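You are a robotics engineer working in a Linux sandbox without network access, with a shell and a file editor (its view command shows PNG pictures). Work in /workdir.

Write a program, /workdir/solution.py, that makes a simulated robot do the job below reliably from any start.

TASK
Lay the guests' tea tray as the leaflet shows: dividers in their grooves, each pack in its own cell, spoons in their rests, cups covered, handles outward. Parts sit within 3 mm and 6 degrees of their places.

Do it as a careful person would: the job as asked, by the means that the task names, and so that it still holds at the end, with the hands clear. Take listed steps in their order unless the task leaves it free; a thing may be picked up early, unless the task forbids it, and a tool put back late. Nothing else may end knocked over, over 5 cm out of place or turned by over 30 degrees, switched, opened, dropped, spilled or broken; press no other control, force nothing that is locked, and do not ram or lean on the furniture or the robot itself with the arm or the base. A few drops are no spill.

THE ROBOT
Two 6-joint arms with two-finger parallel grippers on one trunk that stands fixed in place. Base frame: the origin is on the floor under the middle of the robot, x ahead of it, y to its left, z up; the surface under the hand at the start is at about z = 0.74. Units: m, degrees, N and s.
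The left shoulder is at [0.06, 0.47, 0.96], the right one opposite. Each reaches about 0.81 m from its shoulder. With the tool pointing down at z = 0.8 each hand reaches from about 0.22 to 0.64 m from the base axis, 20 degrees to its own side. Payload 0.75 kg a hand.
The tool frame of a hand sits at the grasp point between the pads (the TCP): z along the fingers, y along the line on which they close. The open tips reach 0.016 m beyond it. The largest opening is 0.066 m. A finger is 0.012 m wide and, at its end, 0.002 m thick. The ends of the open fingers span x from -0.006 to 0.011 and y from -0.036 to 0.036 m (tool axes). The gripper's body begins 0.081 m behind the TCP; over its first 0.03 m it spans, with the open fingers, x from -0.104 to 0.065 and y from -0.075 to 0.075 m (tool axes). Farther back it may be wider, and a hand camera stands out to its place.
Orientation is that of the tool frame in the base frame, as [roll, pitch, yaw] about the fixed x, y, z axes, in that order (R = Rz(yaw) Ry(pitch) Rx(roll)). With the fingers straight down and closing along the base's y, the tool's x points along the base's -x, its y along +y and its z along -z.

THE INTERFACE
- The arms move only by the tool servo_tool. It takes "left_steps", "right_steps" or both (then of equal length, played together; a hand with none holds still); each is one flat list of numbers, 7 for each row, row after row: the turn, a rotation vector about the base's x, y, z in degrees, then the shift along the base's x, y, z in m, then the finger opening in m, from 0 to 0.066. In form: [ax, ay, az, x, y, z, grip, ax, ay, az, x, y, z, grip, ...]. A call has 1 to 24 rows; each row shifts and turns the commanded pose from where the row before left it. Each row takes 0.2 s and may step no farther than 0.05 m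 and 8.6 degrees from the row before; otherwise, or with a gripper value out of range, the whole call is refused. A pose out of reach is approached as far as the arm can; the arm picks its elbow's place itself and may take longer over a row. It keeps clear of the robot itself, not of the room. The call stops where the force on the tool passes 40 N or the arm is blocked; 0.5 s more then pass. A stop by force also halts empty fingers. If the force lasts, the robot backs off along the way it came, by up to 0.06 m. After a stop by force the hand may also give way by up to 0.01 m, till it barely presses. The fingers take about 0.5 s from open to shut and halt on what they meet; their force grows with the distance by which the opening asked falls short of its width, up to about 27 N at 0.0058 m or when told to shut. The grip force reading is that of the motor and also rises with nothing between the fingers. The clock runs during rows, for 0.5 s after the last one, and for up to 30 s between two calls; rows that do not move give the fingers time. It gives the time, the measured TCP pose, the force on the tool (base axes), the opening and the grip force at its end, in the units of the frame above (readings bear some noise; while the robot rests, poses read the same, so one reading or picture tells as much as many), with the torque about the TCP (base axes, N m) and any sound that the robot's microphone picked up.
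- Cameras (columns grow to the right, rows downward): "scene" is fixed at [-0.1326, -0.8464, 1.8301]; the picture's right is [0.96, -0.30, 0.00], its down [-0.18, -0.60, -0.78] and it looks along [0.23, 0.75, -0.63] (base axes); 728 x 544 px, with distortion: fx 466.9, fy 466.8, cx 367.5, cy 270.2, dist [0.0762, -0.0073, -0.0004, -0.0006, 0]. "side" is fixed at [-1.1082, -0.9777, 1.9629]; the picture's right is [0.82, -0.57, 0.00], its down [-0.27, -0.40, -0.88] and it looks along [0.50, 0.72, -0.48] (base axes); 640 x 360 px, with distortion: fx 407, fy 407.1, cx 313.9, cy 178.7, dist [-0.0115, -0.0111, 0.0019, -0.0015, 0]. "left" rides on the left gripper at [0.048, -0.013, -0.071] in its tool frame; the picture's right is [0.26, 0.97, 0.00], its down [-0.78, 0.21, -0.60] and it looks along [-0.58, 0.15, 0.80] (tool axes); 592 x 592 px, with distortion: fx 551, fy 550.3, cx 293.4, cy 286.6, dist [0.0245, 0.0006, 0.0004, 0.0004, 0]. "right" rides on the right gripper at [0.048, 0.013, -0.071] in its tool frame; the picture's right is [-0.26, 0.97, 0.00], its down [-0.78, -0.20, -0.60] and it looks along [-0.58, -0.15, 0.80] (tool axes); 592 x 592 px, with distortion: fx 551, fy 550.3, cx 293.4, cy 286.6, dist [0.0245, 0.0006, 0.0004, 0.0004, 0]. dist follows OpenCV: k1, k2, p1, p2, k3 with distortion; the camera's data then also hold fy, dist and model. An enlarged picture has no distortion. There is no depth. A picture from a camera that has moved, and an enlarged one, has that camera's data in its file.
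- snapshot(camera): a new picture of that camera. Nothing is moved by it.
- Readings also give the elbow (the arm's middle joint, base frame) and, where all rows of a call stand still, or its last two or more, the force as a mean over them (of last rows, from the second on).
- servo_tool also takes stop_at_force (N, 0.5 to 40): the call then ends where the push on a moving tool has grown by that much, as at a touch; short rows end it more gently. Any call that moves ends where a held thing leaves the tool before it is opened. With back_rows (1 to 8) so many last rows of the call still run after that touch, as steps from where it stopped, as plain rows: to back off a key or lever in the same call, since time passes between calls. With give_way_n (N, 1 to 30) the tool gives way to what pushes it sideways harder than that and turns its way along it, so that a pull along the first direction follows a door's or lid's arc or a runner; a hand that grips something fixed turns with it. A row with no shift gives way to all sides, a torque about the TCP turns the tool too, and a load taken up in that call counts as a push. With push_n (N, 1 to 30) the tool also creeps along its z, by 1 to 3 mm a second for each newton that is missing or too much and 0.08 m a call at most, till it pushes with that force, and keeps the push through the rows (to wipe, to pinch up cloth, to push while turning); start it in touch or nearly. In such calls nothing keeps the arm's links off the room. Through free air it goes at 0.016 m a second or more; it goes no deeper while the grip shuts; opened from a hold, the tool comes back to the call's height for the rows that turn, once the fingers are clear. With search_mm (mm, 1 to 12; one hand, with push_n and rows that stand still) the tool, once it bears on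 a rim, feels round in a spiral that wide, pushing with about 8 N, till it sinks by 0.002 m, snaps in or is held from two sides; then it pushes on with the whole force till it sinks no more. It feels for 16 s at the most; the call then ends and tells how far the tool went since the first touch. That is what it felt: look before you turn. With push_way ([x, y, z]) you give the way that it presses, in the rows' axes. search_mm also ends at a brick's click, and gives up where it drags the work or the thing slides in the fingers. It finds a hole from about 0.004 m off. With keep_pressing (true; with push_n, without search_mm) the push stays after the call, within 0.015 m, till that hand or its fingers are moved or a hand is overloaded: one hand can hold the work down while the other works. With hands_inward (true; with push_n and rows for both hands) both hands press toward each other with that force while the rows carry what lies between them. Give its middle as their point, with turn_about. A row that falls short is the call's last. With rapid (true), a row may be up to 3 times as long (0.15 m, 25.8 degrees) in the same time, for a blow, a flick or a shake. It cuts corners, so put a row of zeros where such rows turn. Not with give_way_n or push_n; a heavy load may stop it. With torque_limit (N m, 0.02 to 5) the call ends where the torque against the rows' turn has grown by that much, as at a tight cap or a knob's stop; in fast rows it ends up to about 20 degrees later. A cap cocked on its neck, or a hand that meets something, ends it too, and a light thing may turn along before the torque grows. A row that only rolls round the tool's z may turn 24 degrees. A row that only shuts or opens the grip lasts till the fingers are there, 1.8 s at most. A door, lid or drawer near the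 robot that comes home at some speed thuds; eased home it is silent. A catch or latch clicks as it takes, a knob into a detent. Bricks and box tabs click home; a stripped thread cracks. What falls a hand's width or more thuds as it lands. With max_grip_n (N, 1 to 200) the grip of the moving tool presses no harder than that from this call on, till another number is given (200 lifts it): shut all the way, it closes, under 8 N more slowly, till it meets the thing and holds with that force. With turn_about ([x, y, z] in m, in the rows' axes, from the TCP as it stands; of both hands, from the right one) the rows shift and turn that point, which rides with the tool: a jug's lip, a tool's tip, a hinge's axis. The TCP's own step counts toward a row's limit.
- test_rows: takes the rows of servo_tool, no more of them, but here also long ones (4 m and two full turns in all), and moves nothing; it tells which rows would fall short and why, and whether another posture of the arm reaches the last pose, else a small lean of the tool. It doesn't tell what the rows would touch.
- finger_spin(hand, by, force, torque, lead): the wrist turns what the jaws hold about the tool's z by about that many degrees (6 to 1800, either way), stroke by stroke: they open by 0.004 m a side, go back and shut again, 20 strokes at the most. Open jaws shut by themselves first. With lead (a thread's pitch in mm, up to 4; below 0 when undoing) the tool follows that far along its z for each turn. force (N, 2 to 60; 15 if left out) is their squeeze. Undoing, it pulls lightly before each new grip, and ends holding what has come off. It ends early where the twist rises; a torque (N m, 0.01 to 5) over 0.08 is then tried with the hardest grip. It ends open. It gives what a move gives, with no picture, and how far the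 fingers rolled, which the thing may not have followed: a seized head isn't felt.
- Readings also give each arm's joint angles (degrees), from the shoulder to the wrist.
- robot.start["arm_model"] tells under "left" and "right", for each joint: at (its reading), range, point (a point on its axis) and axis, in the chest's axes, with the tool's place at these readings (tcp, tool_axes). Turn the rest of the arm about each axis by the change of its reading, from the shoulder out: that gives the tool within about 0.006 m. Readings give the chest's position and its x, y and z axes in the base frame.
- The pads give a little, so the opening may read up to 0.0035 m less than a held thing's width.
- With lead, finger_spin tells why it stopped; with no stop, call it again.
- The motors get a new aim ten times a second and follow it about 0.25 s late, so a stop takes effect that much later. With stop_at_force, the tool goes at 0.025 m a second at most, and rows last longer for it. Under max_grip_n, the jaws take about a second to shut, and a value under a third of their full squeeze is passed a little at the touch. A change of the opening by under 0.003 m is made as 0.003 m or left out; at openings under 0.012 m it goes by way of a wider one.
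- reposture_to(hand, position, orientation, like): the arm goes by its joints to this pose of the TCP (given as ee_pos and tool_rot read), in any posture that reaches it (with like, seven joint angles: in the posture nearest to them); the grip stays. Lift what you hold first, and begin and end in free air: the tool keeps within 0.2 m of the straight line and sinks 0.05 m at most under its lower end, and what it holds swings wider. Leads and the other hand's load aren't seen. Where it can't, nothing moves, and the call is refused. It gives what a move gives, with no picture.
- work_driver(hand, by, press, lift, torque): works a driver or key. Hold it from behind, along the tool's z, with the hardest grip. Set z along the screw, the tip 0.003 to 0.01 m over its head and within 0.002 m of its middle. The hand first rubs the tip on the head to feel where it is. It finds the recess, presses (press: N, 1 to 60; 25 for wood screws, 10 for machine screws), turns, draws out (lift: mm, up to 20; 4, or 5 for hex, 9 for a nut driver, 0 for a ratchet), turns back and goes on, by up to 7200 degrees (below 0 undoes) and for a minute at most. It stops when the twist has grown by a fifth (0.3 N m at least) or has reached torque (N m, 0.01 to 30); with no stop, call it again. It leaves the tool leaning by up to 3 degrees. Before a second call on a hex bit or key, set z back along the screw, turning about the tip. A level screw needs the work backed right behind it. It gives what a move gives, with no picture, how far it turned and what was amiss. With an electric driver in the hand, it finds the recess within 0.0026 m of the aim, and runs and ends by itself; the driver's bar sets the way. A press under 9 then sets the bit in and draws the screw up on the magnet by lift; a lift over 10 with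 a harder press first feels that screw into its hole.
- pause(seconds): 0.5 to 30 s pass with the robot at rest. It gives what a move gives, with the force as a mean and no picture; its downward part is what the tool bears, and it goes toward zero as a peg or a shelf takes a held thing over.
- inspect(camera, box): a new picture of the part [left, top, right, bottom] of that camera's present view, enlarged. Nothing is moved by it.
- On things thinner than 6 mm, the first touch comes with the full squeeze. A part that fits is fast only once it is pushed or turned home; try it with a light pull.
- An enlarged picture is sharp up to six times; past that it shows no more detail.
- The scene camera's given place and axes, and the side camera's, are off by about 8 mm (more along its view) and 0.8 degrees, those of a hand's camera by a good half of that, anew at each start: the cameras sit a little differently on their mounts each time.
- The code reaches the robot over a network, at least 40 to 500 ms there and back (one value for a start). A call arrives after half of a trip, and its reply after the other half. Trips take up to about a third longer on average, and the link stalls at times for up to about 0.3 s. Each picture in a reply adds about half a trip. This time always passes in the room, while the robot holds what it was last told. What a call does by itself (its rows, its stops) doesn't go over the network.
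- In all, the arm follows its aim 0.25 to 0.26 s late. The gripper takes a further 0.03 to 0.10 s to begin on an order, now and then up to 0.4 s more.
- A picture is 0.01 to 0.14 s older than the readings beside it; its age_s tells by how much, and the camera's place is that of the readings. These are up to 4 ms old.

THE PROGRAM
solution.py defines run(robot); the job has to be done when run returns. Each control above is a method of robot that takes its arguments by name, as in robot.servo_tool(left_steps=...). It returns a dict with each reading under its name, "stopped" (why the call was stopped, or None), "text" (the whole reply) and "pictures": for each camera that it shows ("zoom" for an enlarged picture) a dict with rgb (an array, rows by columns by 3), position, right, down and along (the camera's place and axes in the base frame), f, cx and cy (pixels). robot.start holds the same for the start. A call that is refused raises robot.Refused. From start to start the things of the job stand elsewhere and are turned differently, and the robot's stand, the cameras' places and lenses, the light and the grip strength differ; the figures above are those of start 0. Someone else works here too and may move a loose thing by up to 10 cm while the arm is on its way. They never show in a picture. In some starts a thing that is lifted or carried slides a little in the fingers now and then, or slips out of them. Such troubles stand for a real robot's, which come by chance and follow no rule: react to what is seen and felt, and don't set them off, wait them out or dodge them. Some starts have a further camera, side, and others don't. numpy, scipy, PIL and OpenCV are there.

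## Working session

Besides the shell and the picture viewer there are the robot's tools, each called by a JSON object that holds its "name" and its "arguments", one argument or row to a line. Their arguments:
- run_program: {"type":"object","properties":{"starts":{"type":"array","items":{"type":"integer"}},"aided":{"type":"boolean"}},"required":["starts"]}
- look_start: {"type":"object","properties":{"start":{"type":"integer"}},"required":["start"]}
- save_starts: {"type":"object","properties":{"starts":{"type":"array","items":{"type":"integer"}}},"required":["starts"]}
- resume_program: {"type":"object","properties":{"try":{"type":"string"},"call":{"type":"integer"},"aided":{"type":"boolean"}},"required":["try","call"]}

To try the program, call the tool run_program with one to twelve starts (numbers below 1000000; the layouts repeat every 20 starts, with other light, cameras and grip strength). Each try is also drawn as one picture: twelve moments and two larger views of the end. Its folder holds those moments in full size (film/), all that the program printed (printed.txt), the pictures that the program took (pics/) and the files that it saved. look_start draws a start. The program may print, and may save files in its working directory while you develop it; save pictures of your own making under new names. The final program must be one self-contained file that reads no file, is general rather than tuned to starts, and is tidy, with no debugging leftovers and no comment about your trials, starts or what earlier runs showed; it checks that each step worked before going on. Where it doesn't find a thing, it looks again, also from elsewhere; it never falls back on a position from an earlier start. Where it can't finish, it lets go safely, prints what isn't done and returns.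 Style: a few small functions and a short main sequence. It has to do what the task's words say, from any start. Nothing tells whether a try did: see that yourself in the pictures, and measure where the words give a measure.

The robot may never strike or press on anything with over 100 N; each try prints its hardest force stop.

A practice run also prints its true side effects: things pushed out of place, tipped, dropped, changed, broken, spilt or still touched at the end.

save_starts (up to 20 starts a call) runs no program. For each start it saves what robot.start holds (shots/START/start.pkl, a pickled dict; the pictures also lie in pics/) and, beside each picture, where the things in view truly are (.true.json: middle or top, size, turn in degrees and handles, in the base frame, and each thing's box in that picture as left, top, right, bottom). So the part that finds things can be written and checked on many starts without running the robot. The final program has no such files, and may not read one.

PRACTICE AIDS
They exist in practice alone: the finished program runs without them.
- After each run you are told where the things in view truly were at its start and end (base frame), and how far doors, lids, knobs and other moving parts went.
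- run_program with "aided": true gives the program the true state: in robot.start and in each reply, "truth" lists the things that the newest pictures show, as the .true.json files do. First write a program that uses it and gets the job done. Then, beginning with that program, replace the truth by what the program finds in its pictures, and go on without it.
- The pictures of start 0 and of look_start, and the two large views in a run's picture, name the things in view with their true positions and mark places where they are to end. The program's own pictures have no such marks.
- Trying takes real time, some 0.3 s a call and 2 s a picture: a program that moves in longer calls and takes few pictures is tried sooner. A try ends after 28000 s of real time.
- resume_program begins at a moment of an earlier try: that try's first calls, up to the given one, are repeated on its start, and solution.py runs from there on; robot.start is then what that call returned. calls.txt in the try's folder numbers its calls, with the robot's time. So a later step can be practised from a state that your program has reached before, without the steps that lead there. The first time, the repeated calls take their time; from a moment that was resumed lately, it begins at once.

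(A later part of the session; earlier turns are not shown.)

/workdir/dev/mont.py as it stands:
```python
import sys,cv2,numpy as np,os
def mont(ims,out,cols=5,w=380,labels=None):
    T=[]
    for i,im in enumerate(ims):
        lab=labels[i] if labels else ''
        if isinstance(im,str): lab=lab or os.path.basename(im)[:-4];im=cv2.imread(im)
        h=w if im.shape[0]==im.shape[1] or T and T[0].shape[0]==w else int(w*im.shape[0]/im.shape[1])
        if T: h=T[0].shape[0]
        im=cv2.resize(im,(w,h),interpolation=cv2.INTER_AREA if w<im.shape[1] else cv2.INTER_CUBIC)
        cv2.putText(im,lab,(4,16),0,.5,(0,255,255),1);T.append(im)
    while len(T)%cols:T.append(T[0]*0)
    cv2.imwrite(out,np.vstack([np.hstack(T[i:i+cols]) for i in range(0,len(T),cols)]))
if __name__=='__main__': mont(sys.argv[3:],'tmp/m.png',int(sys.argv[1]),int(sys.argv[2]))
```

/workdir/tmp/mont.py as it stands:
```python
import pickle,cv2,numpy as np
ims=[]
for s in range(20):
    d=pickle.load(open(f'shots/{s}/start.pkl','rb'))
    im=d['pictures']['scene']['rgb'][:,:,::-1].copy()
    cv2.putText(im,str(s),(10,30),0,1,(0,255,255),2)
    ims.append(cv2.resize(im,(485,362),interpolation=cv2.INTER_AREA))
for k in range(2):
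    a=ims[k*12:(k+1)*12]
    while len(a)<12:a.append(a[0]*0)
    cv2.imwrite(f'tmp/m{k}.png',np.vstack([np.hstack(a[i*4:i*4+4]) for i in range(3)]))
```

View /workdir/tmp/m_a.png

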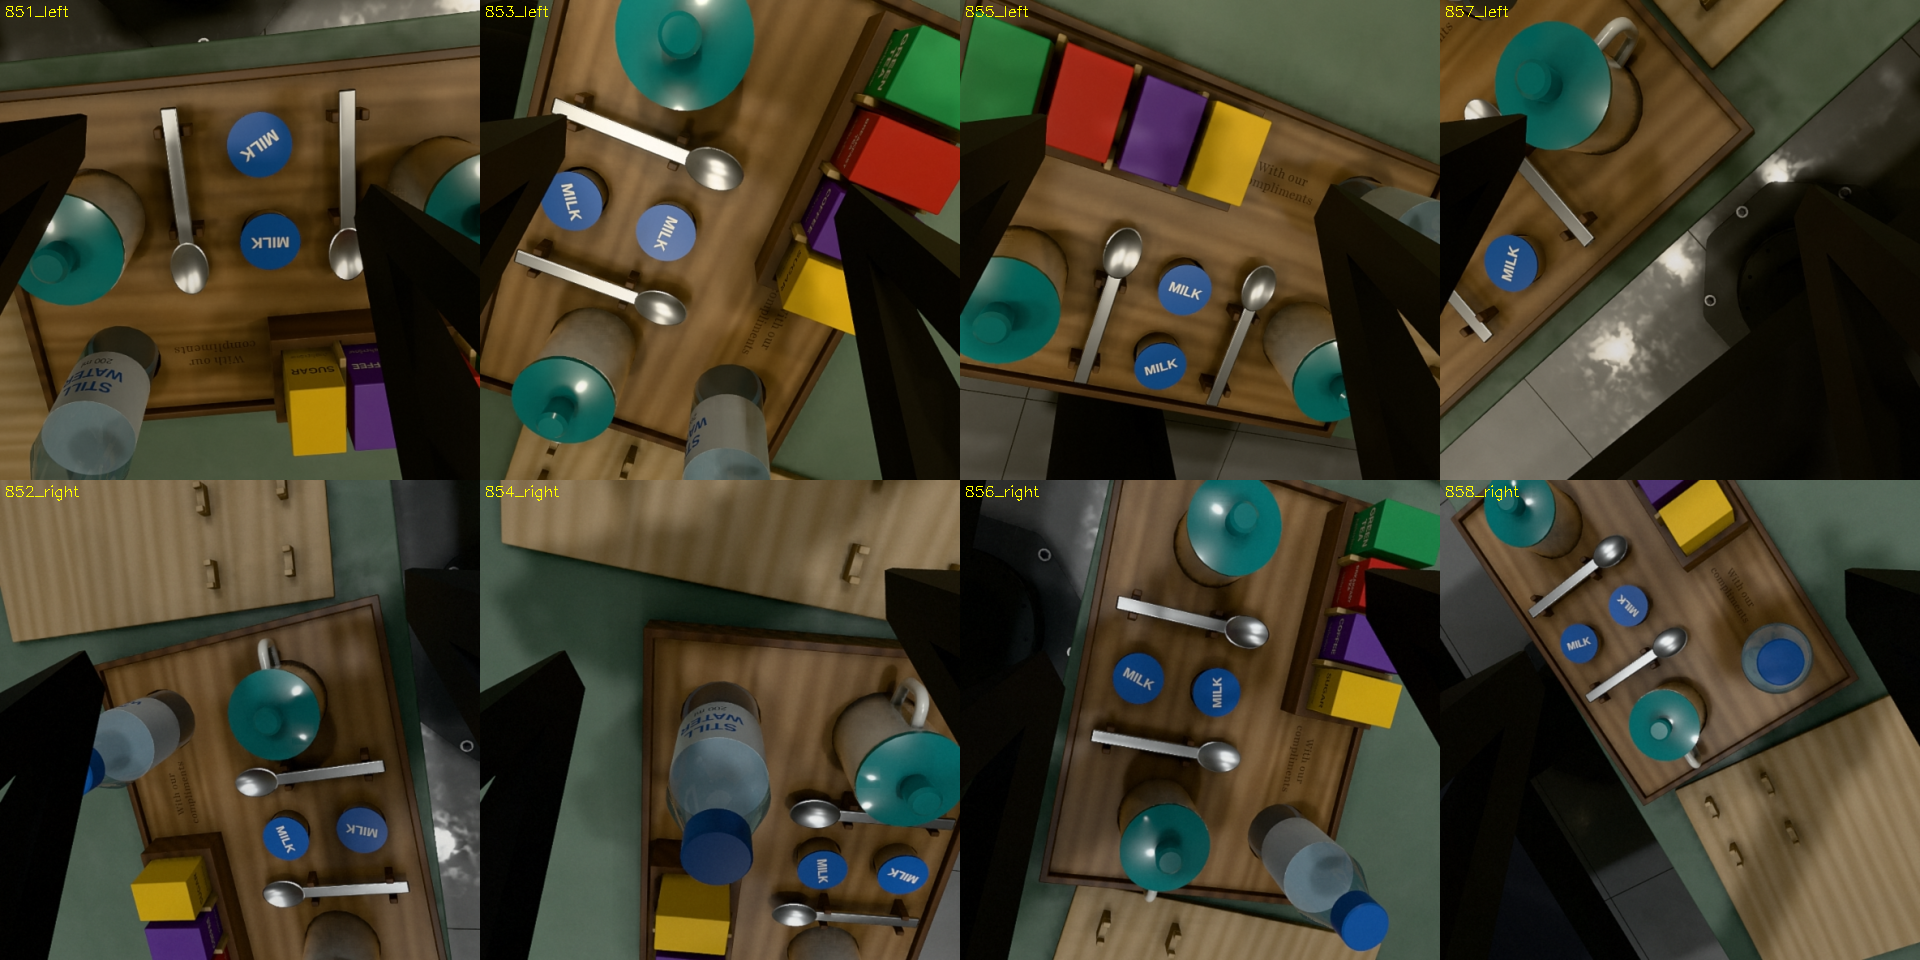

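```bash
cd /workdir; F=""; for s in 120 122 124 125; do F="$F $(ls runs/037_start$s/pics/*.png | sort -V | tail -4)"; done; python3 dev/mont.py 4 400 $F; cp tmp/m.png tmp/m_b.png; F=""; for s in 132 134 136 138; do F="$F $(ls runs/037_start$s/pics/*.png | sort -V | tail -4)"; done; python3 dev/mont.py 4 400 $F; cp tmp/m.png tmp/m_c.png; ls runs/037_start120; ls runs/037_start120/pics | grep -v png | tail -3
```

```text
calls.txt
film
film.png
pics
printed.txt
solution.py
866_left.json
868_left.json
870_left.json
```

View /workdir/tmp/m_b.png

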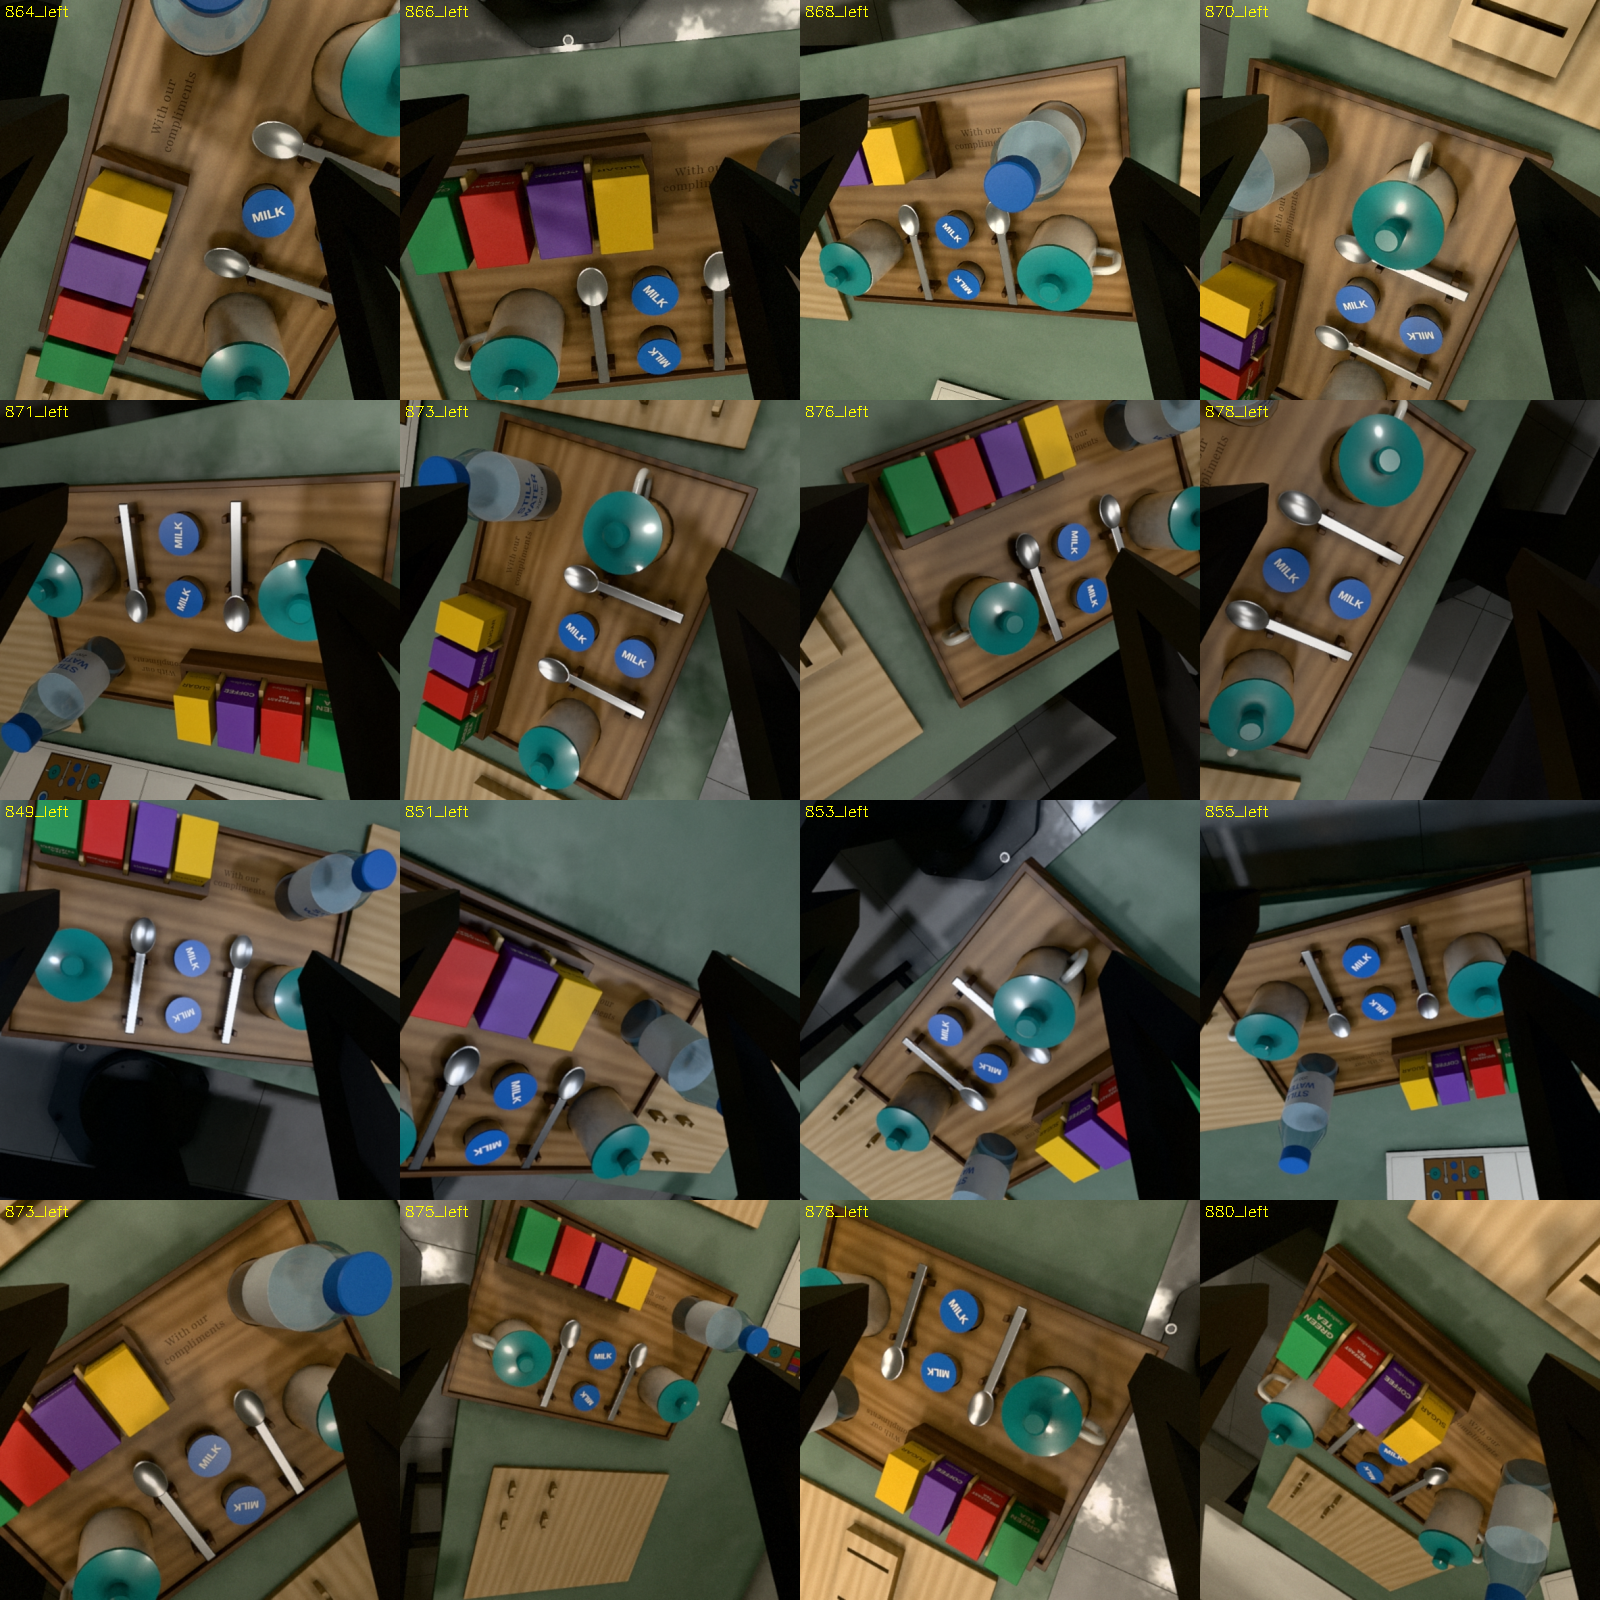

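View /workdir/tmp/m_c.png

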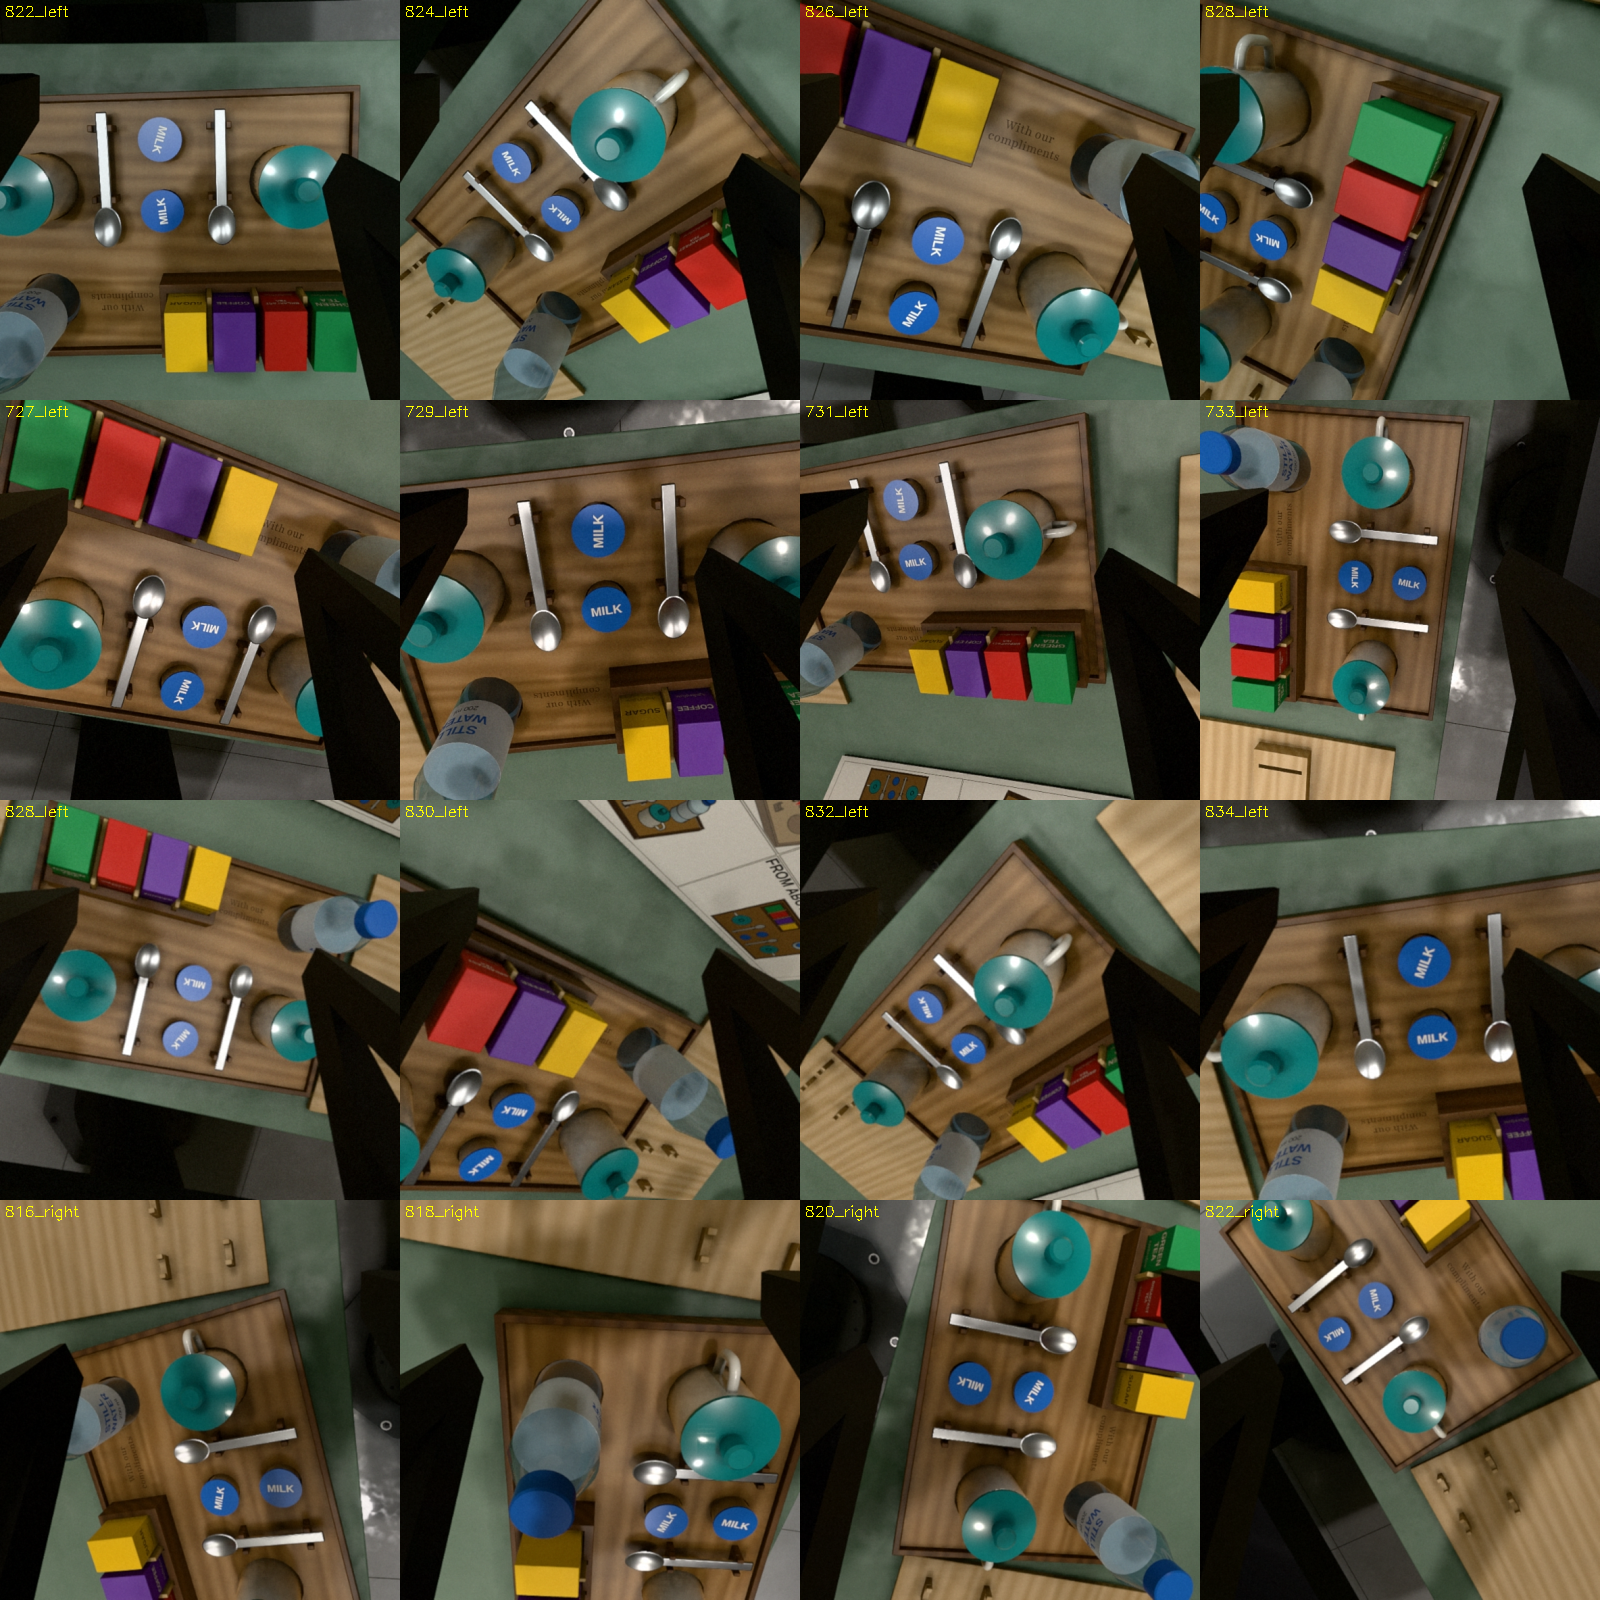

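```bash
cd /workdir; md5sum solution.py
```

```text
00aec1475c9be349e2a160bed4d6f268  solution.py
```

{"name": "run_program", "arguments": {
  "starts": [143,146,147,149,150,151,153,155,157,159]
}}

```text
start 143: the program ran to its end; ended at 1539 s after 994 calls; force stops 0; side effects: none; picture: runs/038_start143/film.png
truly, at the start (base frame, m): tea tray middle [0.488, 0.031, 0.765], turned 178.0 degrees; divider middle [0.458, 0.488, 0.772], turned -92.0 degrees; divider middle [0.455, 0.413, 0.772], turned -92.0 degrees; divider middle [0.452, 0.338, 0.772], turned -92.0 degrees; green tea pack middle [0.559, 0.378, 0.781], turned -92.0 degrees; breakfast tea pack middle [0.563, 0.506, 0.781], turned -92.0 degrees; coffee pack middle [0.572, 0.311, 0.781], turned 42.0 degrees; sugar pack middle [0.6, 0.44, 0.781], turned 36.0 degrees; tea cup middle [0.596, -0.164, 0.781], turned 28.0 degrees; cup cover middle [0.455, -0.305, 0.762], turned -90.0 degrees; milk portion middle [0.433, 0.262, 0.756], turned 173.0 degrees; coffee spoon middle [0.366, -0.145, 0.761], turned -90.0 degrees; tea cup middle [0.566, -0.302, 0.781], turned 49.0 degrees; cup cover middle [0.364, -0.286, 0.762], turned -24.0 degrees; milk portion middle [0.316, 0.36, 0.762], turned -59.0 degrees; coffee spoon middle [0.366, -0.2, 0.761], turned -90.0 degrees
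truly, at the end (base frame, m): tea tray middle [0.427, 0.094, 0.765], turned 178.0 degrees; divider middle [0.462, 0.017, 0.784], turned 178.0 degrees; divider middle [0.538, 0.015, 0.784], turned -2.0 degrees; divider middle [0.5, 0.017, 0.784], turned 178.0 degrees; green tea pack middle [0.558, 0.014, 0.793], turned 178.0 degrees; breakfast tea pack middle [0.52, 0.015, 0.793], turned -1.0 degrees; coffee pack middle [0.481, 0.017, 0.793], turned -2.0 degrees; sugar pack middle [0.443, 0.018, 0.793], turned -2.0 degrees; tea cup middle [0.308, 0.138, 0.783], turned 180.0 degrees; cup cover middle [0.536, 0.132, 0.824], turned -33.0 degrees; milk portion middle [0.428, 0.173, 0.764], turned 62.0 degrees; coffee spoon middle [0.478, 0.138, 0.773], turned 179.0 degrees; tea cup middle [0.548, 0.131, 0.783], turned -2.0 degrees; cup cover middle [0.319, 0.138, 0.824], turned 77.0 degrees; milk portion middle [0.427, 0.112, 0.764], turned -31.0 degrees; coffee spoon middle [0.379, 0.142, 0.773], turned 178.0 degrees

start 146: the program ran to its end; ended at 1172 s after 809 calls; force stops 0; side effects: none; picture: runs/038_start146/film.png
truly, at the start (base frame, m): tea tray middle [0.378, 0.139, 0.765], turned -90.0 degrees; divider middle [0.423, 0.532, 0.772], turned -93.0 degrees; divider middle [0.418, 0.458, 0.772], turned -93.0 degrees; divider middle [0.414, 0.383, 0.772], turned -93.0 degrees; green tea pack middle [0.551, 0.417, 0.781], turned -9.0 degrees; breakfast tea pack middle [0.529, 0.547, 0.781], turned -93.0 degrees; coffee pack middle [0.574, 0.34, 0.779], turned 108.0 degrees; sugar pack middle [0.525, 0.483, 0.781], turned -93.0 degrees; tea cup middle [0.565, -0.121, 0.781], turned -99.0 degrees; cup cover middle [0.43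, -0.287, 0.762], turned 82.0 degrees; milk portion middle [0.31, 0.561, 0.762], turned 111.0 degrees; coffee spoon middle [0.345, -0.098, 0.761], turned -97.0 degrees; tea cup middle [0.527, -0.261, 0.781], turned 4.0 degrees; cup cover middle [0.317, -0.305, 0.762], turned 40.0 degrees; milk portion middle [0.295, 0.407, 0.762], turned -5.0 degrees; coffee spoon middle [0.339, -0.153, 0.761], turned -97.0 degrees
truly, at the end (base frame, m): tea tray middle [0.378, 0.139, 0.765], turned -90.0 degrees; divider middle [0.455, 0.214, 0.784], turned 90.0 degrees; divider middle [0.455, 0.252, 0.784], turned -90.0 degrees; divider middle [0.454, 0.176, 0.784], turned -90.0 degrees; green tea pack middle [0.455, 0.271, 0.793], turned -92.0 degrees; breakfast tea pack middle [0.456, 0.232, 0.793], turned 89.0 degrees; coffee pack middle [0.455, 0.194, 0.793], turned 89.0 degrees; sugar pack middle [0.455, 0.156, 0.793], turned -91.0 degrees; tea cup middle [0.338, 0.02, 0.783], turned -92.0 degrees; cup cover middle [0.339, 0.247, 0.824], turned 140.0 degrees; milk portion middle [0.36, 0.139, 0.764], turned 5.0 degrees; coffee spoon middle [0.333, 0.19, 0.773], turned -90.0 degrees; tea cup middle [0.34, 0.259, 0.783], turned 89.0 degrees; cup cover middle [0.337, 0.031, 0.824], turned -168.0 degrees; milk portion middle [0.301, 0.138, 0.764], turned -111.0 degrees; coffee spoon middle [0.332, 0.089, 0.773], turned -90.0 degrees

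start 147: the program ran to its end; ended at 1634 s after 993 calls; force stops 0; side effects: none; picture: runs/038_start147/film.png
truly, at the start (base frame, m): tea tray middle [0.466, -0.015, 0.765], turned -176.0 degrees; divider middle [0.495, 0.387, 0.772], turned -92.0 degrees; divider middle [0.492, 0.312, 0.772], turned -92.0 degrees; divider middle [0.489, 0.237, 0.772], turned -92.0 degrees; green tea pack middle [0.596, 0.276, 0.781], turned -92.0 degrees; breakfast tea pack middle [0.594, 0.407, 0.781], turned 173.0 degrees; coffee pack middle [0.593, 0.201, 0.781], turned -137.0 degrees; sugar pack middle [0.598, 0.34, 0.781], turned -92.0 degrees; tea cup middle [0.616, -0.279, 0.781], turned 42.0 degrees; cup cover middle [0.485, -0.42, 0.762], turned -90.0 degrees; milk portion middle [0.403, 0.397, 0.762], turned -177.0 degrees; coffee spoon middle [0.394, -0.26, 0.761], turned -90.0 degrees; tea cup middle [0.585, -0.421, 0.781], turned -103.0 degrees; cup cover middle [0.354, -0.461, 0.762], turned -137.0 degrees; milk portion middle [0.377, 0.206, 0.762], turned 100.0 degrees; coffee spoon middle [0.395, -0.315, 0.761], turned -90.0 degrees
truly, at the end (base frame, m): tea tray middle [0.394, 0.048, 0.765], turned -175.0 degrees; divider middle [0.513, -0.017, 0.784], turned 5.0 degrees; divider middle [0.475, -0.02, 0.784], turned -175.0 degrees; divider middle [0.438, -0.024, 0.784], turned -175.0 degrees; green tea pack middle [0.533, -0.015, 0.793], turned -175.0 degrees; breakfast tea pack middle [0.494, -0.019, 0.793], turned 5.0 degrees; coffee pack middle [0.456, -0.022, 0.793], turned -175.0 degrees; sugar pack middle [0.42, -0.026, 0.793], turned 5.0 degrees; tea cup middle [0.271, 0.079, 0.783], turned -177.0 degrees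; cup cover middle [0.497, 0.097, 0.824], turned -144.0 degrees; milk portion middle [0.387, 0.125, 0.764], turned -129.0 degrees; coffee spoon middle [0.34, 0.09, 0.773], turned -175.0 degrees; tea cup middle [0.51, 0.097, 0.783], turned 4.0 degrees; cup cover middle [0.284, 0.08, 0.824], turned -26.0 degrees; milk portion middle [0.392, 0.066, 0.764], turned 149.0 degrees; coffee spoon middle [0.44, 0.098, 0.773], turned -175.0 degrees

start 149: the program ran to its end; ended at 1798 s after 1012 calls; force stops 0; side effects: none; picture: runs/038_start149/film.png
truly, at the start (base frame, m): tea tray middle [0.521, 0.043, 0.765], turned 176.0 degrees; divider middle [0.509, 0.43, 0.772], turned -90.0 degrees; divider middle [0.509, 0.355, 0.772], turned -90.0 degrees; divider middle [0.509, 0.28, 0.772], turned -90.0 degrees; green tea pack middle [0.638, 0.324, 0.781], turned 75.0 degrees; breakfast tea pack middle [0.632, 0.464, 0.781], turned -55.0 degrees; coffee pack middle [0.642, 0.236, 0.781], turned 115.0 degrees; sugar pack middle [0.614, 0.387, 0.781], turned -90.0 degrees; tea cup middle [0.625, -0.223, 0.781], turned -85.0 degrees; cup cover middle [0.556, -0.411, 0.762], turned -50.0 degrees; milk portion middle [0.408, 0.469, 0.762], turned -15.0 degrees; coffee spoon middle [0.439, -0.22, 0.761], turned -85.0 degrees; tea cup middle [0.67, -0.327, 0.781], turned 33.0 degrees; cup cover middle [0.38, -0.356, 0.762], turned 1.0 degrees; milk portion middle [0.401, 0.353, 0.762], turned 134.0 degrees; coffee spoon middle [0.444, -0.275, 0.761], turned -85.0 degrees
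truly, at the end (base frame, m): tea tray middle [0.448, 0.092, 0.765], turned 177.0 degrees; divider middle [0.558, 0.01, 0.784], turned 177.0 degrees; divider middle [0.52, 0.012, 0.784], turned 177.0 degrees; divider middle [0.482, 0.014, 0.784], turned -3.0 degrees; green tea pack middle [0.576, 0.009, 0.793], turned -2.0 degrees; breakfast tea pack middle [0.539, 0.01, 0.793], turned -3.0 degrees; coffee pack middle [0.501, 0.012, 0.793], turned 177.0 degrees; sugar pack middle [0.463, 0.015, 0.793], turned -2.0 degrees; tea cup middle [0.57, 0.126, 0.783], turned -4.0 degrees; cup cover middle [0.558, 0.125, 0.824], turned 6.0 degrees; milk portion middle [0.451, 0.168, 0.764], turned 13.0 degrees; coffee spoon middle [0.5, 0.134, 0.773], turned 177.0 degrees; tea cup middle [0.332, 0.137, 0.783], turned 178.0 degrees; cup cover middle [0.342, 0.136, 0.824], turned 118.0 degrees; milk portion middle [0.449, 0.108, 0.764], turned 146.0 degrees; coffee spoon middle [0.4, 0.14, 0.773], turned 177.0 degrees

start 150: the program ran to its end; ended at 1167 s after 694 calls; force stops 0; side effects: none; picture: runs/038_start150/film.png
truly, at the start (base frame, m): tea tray middle [0.479, -0.02, 0.765], turned -90.0 degrees; divider middle [0.453, 0.382, 0.772], turned -87.0 degrees; divider middle [0.458, 0.307, 0.772], turned -87.0 degrees; divider middle [0.462, 0.232, 0.772], turned -87.0 degrees; green tea pack middle [0.658, 0.273, 0.756], turned 166.0 degrees; breakfast tea pack middle [0.557, 0.409, 0.781], turned -87.0 degrees; coffee pack middle [0.572, 0.199, 0.781], turned -75.0 degrees; sugar pack middle [0.56, 0.345, 0.781], turned -87.0 degrees; tea cup middle [0.624, -0.253, 0.778], turned 84.0 degrees; cup cover middle [0.452, -0.382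, 0.762], turned -6.0 degrees; milk portion middle [0.315, 0.311, 0.762], turned -64.0 degrees; coffee spoon middle [0.384, -0.255, 0.761], turned -90.0 degrees; tea cup middle [0.562, -0.394, 0.781], turned -25.0 degrees; cup cover middle [0.324, -0.454, 0.762], turned 175.0 degrees; milk portion middle [0.378, 0.291, 0.762], turned 95.0 degrees; coffee spoon middle [0.384, -0.31, 0.761], turned -90.0 degrees
truly, at the end (base frame, m): tea tray middle [0.38, -0.016, 0.765], turned -94.0 degrees; divider middle [0.465, 0.091, 0.784], turned -94.0 degrees; divider middle [0.461, 0.053, 0.784], turned -94.0 degrees; divider middle [0.459, 0.016, 0.784], turned -94.0 degrees; green tea pack middle [0.466, 0.11, 0.793], turned -95.0 degrees; breakfast tea pack middle [0.463, 0.072, 0.793], turned -95.0 degrees; coffee pack middle [0.46, 0.034, 0.793], turned -95.0 degrees; sugar pack middle [0.457, -0.003, 0.793], turned -94.0 degrees; tea cup middle [0.331, -0.132, 0.783], turned -94.0 degrees; cup cover middle [0.348, 0.094, 0.824], turned 109.0 degrees; milk portion middle [0.302, -0.011, 0.764], turned -159.0 degrees; coffee spoon middle [0.338, 0.037, 0.773], turned -94.0 degrees; tea cup middle [0.348, 0.105, 0.783], turned 86.0 degrees; cup cover middle [0.331, -0.121, 0.824], turned -131.0 degrees; milk portion middle [0.362, -0.016, 0.764], turned 29.0 degrees; coffee spoon middle [0.331, -0.062, 0.773], turned -95.0 degrees

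start 151: the program ran to its end; ended at 1228 s after 785 calls; force stops 1, the hardest at 40 N; side effects: none; picture: runs/038_start151/film.png
truly, at the start (base frame, m): tea tray middle [0.516, -0.024, 0.765], turned -89.0 degrees; divider middle [0.509, 0.38, 0.772], turned -90.0 degrees; divider middle [0.509, 0.305, 0.772], turned -90.0 degrees; divider middle [0.509, 0.23, 0.772], turned -90.0 degrees; green tea pack middle [0.614, 0.273, 0.781], turned -90.0 degrees; breakfast tea pack middle [0.649, 0.441, 0.778], turned -3.0 degrees; coffee pack middle [0.642, 0.203, 0.781], turned -110.0 degrees; sugar pack middle [0.614, 0.337, 0.781], turned -90.0 degrees; tea cup middle [0.674, -0.262, 0.779], turned -139.0 degrees; cup cover middle [0.538, -0.417, 0.762], turned -86.0 degrees; milk portion middle [0.346, 0.342, 0.758], turned -179.0 degrees; coffee spoon middle [0.437, -0.263, 0.761], turned -86.0 degrees; tea cup middle [0.62, -0.442, 0.781], turned 95.0 degrees; cup cover middle [0.452, -0.451, 0.762], turned -88.0 degrees; milk portion middle [0.415, 0.336, 0.762], turned -127.0 degrees; coffee spoon middle [0.441, -0.318, 0.761], turned -86.0 degrees
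truly, at the end (base frame, m): tea tray middle [0.416, -0.005, 0.765], turned -84.0 degrees; divider middle [0.48, 0.117, 0.784], turned -84.0 degrees; divider middle [0.484, 0.078, 0.784], turned -84.0 degrees; divider middle [0.488, 0.041, 0.784], turned -84.0 degrees; green tea pack middle [0.478, 0.135, 0.793], turned -84.0 degrees; breakfast tea pack middle [0.483, 0.096, 0.793], turned -84.0 degrees; coffee pack middle [0.485, 0.06, 0.793], turned -84.0 degrees; sugar pack middle [0.491, 0.021, 0.793], turned 96.0 degrees; tea cup middle [0.389, -0.127, 0.783], turned -83.0 degrees; cup cover middle [0.366, 0.099, 0.824], turned 26.0 degrees; milk portion middle [0.338, -0.012, 0.764], turned 24.0 degrees; coffee spoon middle [0.366, 0.041, 0.773], turned -85.0 degrees; tea cup middle [0.365, 0.11, 0.783], turned 95.0 degrees; cup cover middle [0.387, -0.116, 0.824], turned -35.0 degrees; milk portion middle [0.398, -0.008, 0.764], turned 165.0 degrees; coffee spoon middle [0.375, -0.06, 0.773], turned -85.0 degrees

start 153: the program ran to its end; ended at 1132 s after 707 calls; force stops 0; side effects: none; picture: runs/038_start153/film.png
truly, at the start (base frame, m): tea tray middle [0.481, 0.082, 0.765], turned -87.0 degrees; divider middle [0.459, 0.48, 0.772], turned -90.0 degrees; divider middle [0.459, 0.405, 0.772], turned -90.0 degrees; divider middle [0.459, 0.33, 0.772], turned -90.0 degrees; green tea pack middle [0.598, 0.378, 0.781], turned -70.0 degrees; breakfast tea pack middle [0.664, 0.49, 0.756], turned 178.0 degrees; coffee pack middle [0.564, 0.309, 0.781], turned -90.0 degrees; sugar pack middle [0.556, 0.461, 0.781], turned -171.0 degrees; tea cup middle [0.604, -0.229, 0.781], turned -132.0 degrees; cup cover middle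 [0.44, -0.313, 0.762], turned 60.0 degrees; milk portion middle [0.297, 0.309, 0.758], turned 87.0 degrees; coffee spoon middle [0.402, -0.157, 0.761], turned -92.0 degrees; tea cup middle [0.623, -0.328, 0.781], turned 0.0 degrees; cup cover middle [0.336, -0.371, 0.761], turned -53.0 degrees; milk portion middle [0.345, 0.403, 0.762], turned -35.0 degrees; coffee spoon middle [0.4, -0.212, 0.761], turned -92.0 degrees
truly, at the end (base frame, m): tea tray middle [0.373, 0.058, 0.765], turned -83.0 degrees; divider middle [0.434, 0.181, 0.784], turned 97.0 degrees; divider middle [0.439, 0.142, 0.784], turned -83.0 degrees; divider middle [0.444, 0.104, 0.784], turned -83.0 degrees; green tea pack middle [0.432, 0.199, 0.793], turned -83.0 degrees; breakfast tea pack middle [0.438, 0.161, 0.793], turned -83.0 degrees; coffee pack middle [0.441, 0.123, 0.793], turned -83.0 degrees; sugar pack middle [0.447, 0.085, 0.793], turned 96.0 degrees; tea cup middle [0.347, -0.066, 0.783], turned -82.0 degrees; cup cover middle [0.347, -0.054, 0.824], turned 97.0 degrees; milk portion middle [0.297, 0.048, 0.764], turned 4.0 degrees; coffee spoon middle [0.321, 0.101, 0.773], turned -83.0 degrees; tea cup middle [0.318, 0.171, 0.783], turned 97.0 degrees; cup cover middle [0.32, 0.159, 0.824], turned 119.0 degrees; milk portion middle [0.355, 0.056, 0.764], turned -104.0 degrees; coffee spoon middle [0.334, 0.003, 0.773], turned -83.0 degrees

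start 155: the program ran to its end; ended at 1196 s after 715 calls; force stops 0; side effects: none; picture: runs/038_start155/film.png
truly, at the start (base frame, m): tea tray middle [0.481, 0.082, 0.765], turned -97.0 degrees; divider middle [0.459, 0.48, 0.772], turned -90.0 degrees; divider middle [0.459, 0.405, 0.772], turned -90.0 degrees; divider middle [0.459, 0.33, 0.772], turned -90.0 degrees; green tea pack middle [0.564, 0.373, 0.781], turned -90.0 degrees; breakfast tea pack middle [0.621, 0.522, 0.779], turned -45.0 degrees; coffee pack middle [0.564, 0.309, 0.781], turned -90.0 degrees; sugar pack middle [0.575, 0.443, 0.781], turned 56.0 degrees; tea cup middle [0.59, -0.251, 0.781], turned 33.0 degrees; cup cover middle [0.466, -0.31, 0.762], turned 0.0 degrees; milk portion middle [0.354, 0.484, 0.762], turned -136.0 degrees; coffee spoon middle [0.382, -0.159, 0.761], turned -95.0 degrees; tea cup middle [0.611, -0.366, 0.777], turned 33.0 degrees; cup cover middle [0.375, -0.336, 0.762], turned 0.0 degrees; milk portion middle [0.297, 0.382, 0.758], turned -3.0 degrees; coffee spoon middle [0.378, -0.214, 0.761], turned -95.0 degrees
truly, at the end (base frame, m): tea tray middle [0.39, 0.059, 0.765], turned -92.0 degrees; divider middle [0.471, 0.169, 0.784], turned -92.0 degrees; divider middle [0.47, 0.131, 0.784], turned -92.0 degrees; divider middle [0.468, 0.093, 0.784], turned -93.0 degrees; green tea pack middle [0.472, 0.187, 0.793], turned -93.0 degrees; breakfast tea pack middle [0.471, 0.149, 0.793], turned -92.0 degrees; coffee pack middle [0.469, 0.111, 0.793], turned -93.0 degrees; sugar pack middle [0.467, 0.074, 0.793], turned -93.0 degrees; tea cup middle [0.345, -0.059, 0.783], turned -91.0 degrees; cup cover middle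 [0.354, 0.167, 0.824], turned 148.0 degrees; milk portion middle [0.372, 0.06, 0.764], turned 132.0 degrees; coffee spoon middle [0.347, 0.111, 0.773], turned -93.0 degrees; tea cup middle [0.355, 0.179, 0.783], turned 88.0 degrees; cup cover middle [0.345, -0.048, 0.824], turned 42.0 degrees; milk portion middle [0.311, 0.061, 0.764], turned -98.0 degrees; coffee spoon middle [0.342, 0.012, 0.773], turned -93.0 degrees

start 157: the program ran to its end; ended at 1181 s after 718 calls; force stops 0; side effects: none; picture: runs/038_start157/film.png
truly, at the start (base frame, m): tea tray middle [0.454, 0.024, 0.765], turned -89.0 degrees; divider middle [0.471, 0.438, 0.772], turned -90.0 degrees; divider middle [0.471, 0.363, 0.772], turned -90.0 degrees; divider middle [0.471, 0.288, 0.772], turned -90.0 degrees; green tea pack middle [0.576, 0.331, 0.781], turned -90.0 degrees; breakfast tea pack middle [0.576, 0.459, 0.781], turned -90.0 degrees; coffee pack middle [0.576, 0.267, 0.781], turned -90.0 degrees; sugar pack middle [0.576, 0.395, 0.781], turned -90.0 degrees; tea cup middle [0.583, -0.298, 0.781], turned 31.0 degrees; cup cover middle [0.469, -0.382, 0.762], turned -93.0 degrees; milk portion middle [0.368, 0.432, 0.762], turned 98.0 degrees; coffee spoon middle [0.389, -0.217, 0.761], turned -93.0 degrees; tea cup middle [0.564, -0.43, 0.781], turned -145.0 degrees; cup cover middle [0.325, -0.341, 0.762], turned -72.0 degrees; milk portion middle [0.344, 0.355, 0.762], turned 149.0 degrees; coffee spoon middle [0.385, -0.272, 0.761], turned -93.0 degrees
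truly, at the end (base frame, m): tea tray middle [0.412, 0.004, 0.765], turned -90.0 degrees; divider middle [0.489, 0.118, 0.784], turned -90.0 degrees; divider middle [0.489, 0.079, 0.784], turned -90.0 degrees; divider middle [0.489, 0.042, 0.784], turned -90.0 degrees; green tea pack middle [0.489, 0.136, 0.793], turned -90.0 degrees; breakfast tea pack middle [0.487, 0.1, 0.793], turned -90.0 degrees; coffee pack middle [0.489, 0.06, 0.793], turned -90.0 degrees; sugar pack middle [0.489, 0.022, 0.793], turned -91.0 degrees; tea cup middle [0.372, 0.124, 0.783], turned 90.0 degrees; cup cover middle [0.372, -0.104, 0.824], turned -70.0 degrees; milk portion middle [0.335, 0.003, 0.764], turned -6.0 degrees; coffee spoon middle [0.367, 0.054, 0.773], turned -90.0 degrees; tea cup middle [0.372, -0.116, 0.783], turned -89.0 degrees; cup cover middle [0.371, 0.111, 0.824], turned 123.0 degrees; milk portion middle [0.394, 0.003, 0.764], turned 88.0 degrees; coffee spoon middle [0.367, -0.045, 0.773], turned -90.0 degrees

start 159: the program ran to its end; ended at 1034 s after 707 calls; force stops 0; side effects: none; picture: runs/038_start159/film.png
truly, at the start (base frame, m): tea tray middle [0.465, 0.087, 0.765], turned -87.0 degrees; divider middle [0.502, 0.476, 0.772], turned -90.0 degrees; divider middle [0.501, 0.401, 0.772], turned -90.0 degrees; divider middle [0.501, 0.326, 0.772], turned -90.0 degrees; green tea pack middle [0.606, 0.369, 0.781], turned -90.0 degrees; breakfast tea pack middle [0.503, 0.542, 0.777], turned 179.0 degrees; coffee pack middle [0.606, 0.305, 0.781], turned -90.0 degrees; sugar pack middle [0.606, 0.433, 0.781], turned -90.0 degrees; tea cup middle [0.628, -0.173, 0.781], turned -86.0 degrees; cup cover middle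 [0.5, -0.336, 0.762], turned 147.0 degrees; milk portion middle [0.359, 0.489, 0.762], turned 89.0 degrees; coffee spoon middle [0.442, -0.168, 0.761], turned -86.0 degrees; tea cup middle [0.655, -0.296, 0.781], turned 53.0 degrees; cup cover middle [0.393, -0.299, 0.762], turned 52.0 degrees; milk portion middle [0.419, 0.304, 0.762], turned 83.0 degrees; coffee spoon middle [0.446, -0.223, 0.761], turned -86.0 degrees
truly, at the end (base frame, m): tea tray middle [0.445, 0.043, 0.765], turned -86.0 degrees; divider middle [0.513, 0.162, 0.784], turned 94.0 degrees; divider middle [0.515, 0.124, 0.784], turned -86.0 degrees; divider middle [0.518, 0.086, 0.784], turned -86.0 degrees; green tea pack middle [0.511, 0.18, 0.793], turned -86.0 degrees; breakfast tea pack middle [0.515, 0.142, 0.793], turned 94.0 degrees; coffee pack middle [0.518, 0.104, 0.793], turned -86.0 degrees; sugar pack middle [0.519, 0.068, 0.793], turned -86.0 degrees; tea cup middle [0.414, -0.078, 0.783], turned -84.0 degrees; cup cover middle [0.413, -0.066, 0.824], turned -179.0 degrees; milk portion middle [0.367, 0.037, 0.764], turned -27.0 degrees; coffee spoon middle [0.396, 0.091, 0.773], turned -86.0 degrees; tea cup middle [0.397, 0.161, 0.783], turned 94.0 degrees; cup cover middle [0.398, 0.148, 0.824], turned -95.0 degrees; milk portion middle [0.428, 0.041, 0.764], turned 26.0 degrees; coffee spoon middle [0.403, -0.009, 0.773], turned -86.0 degrees
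```

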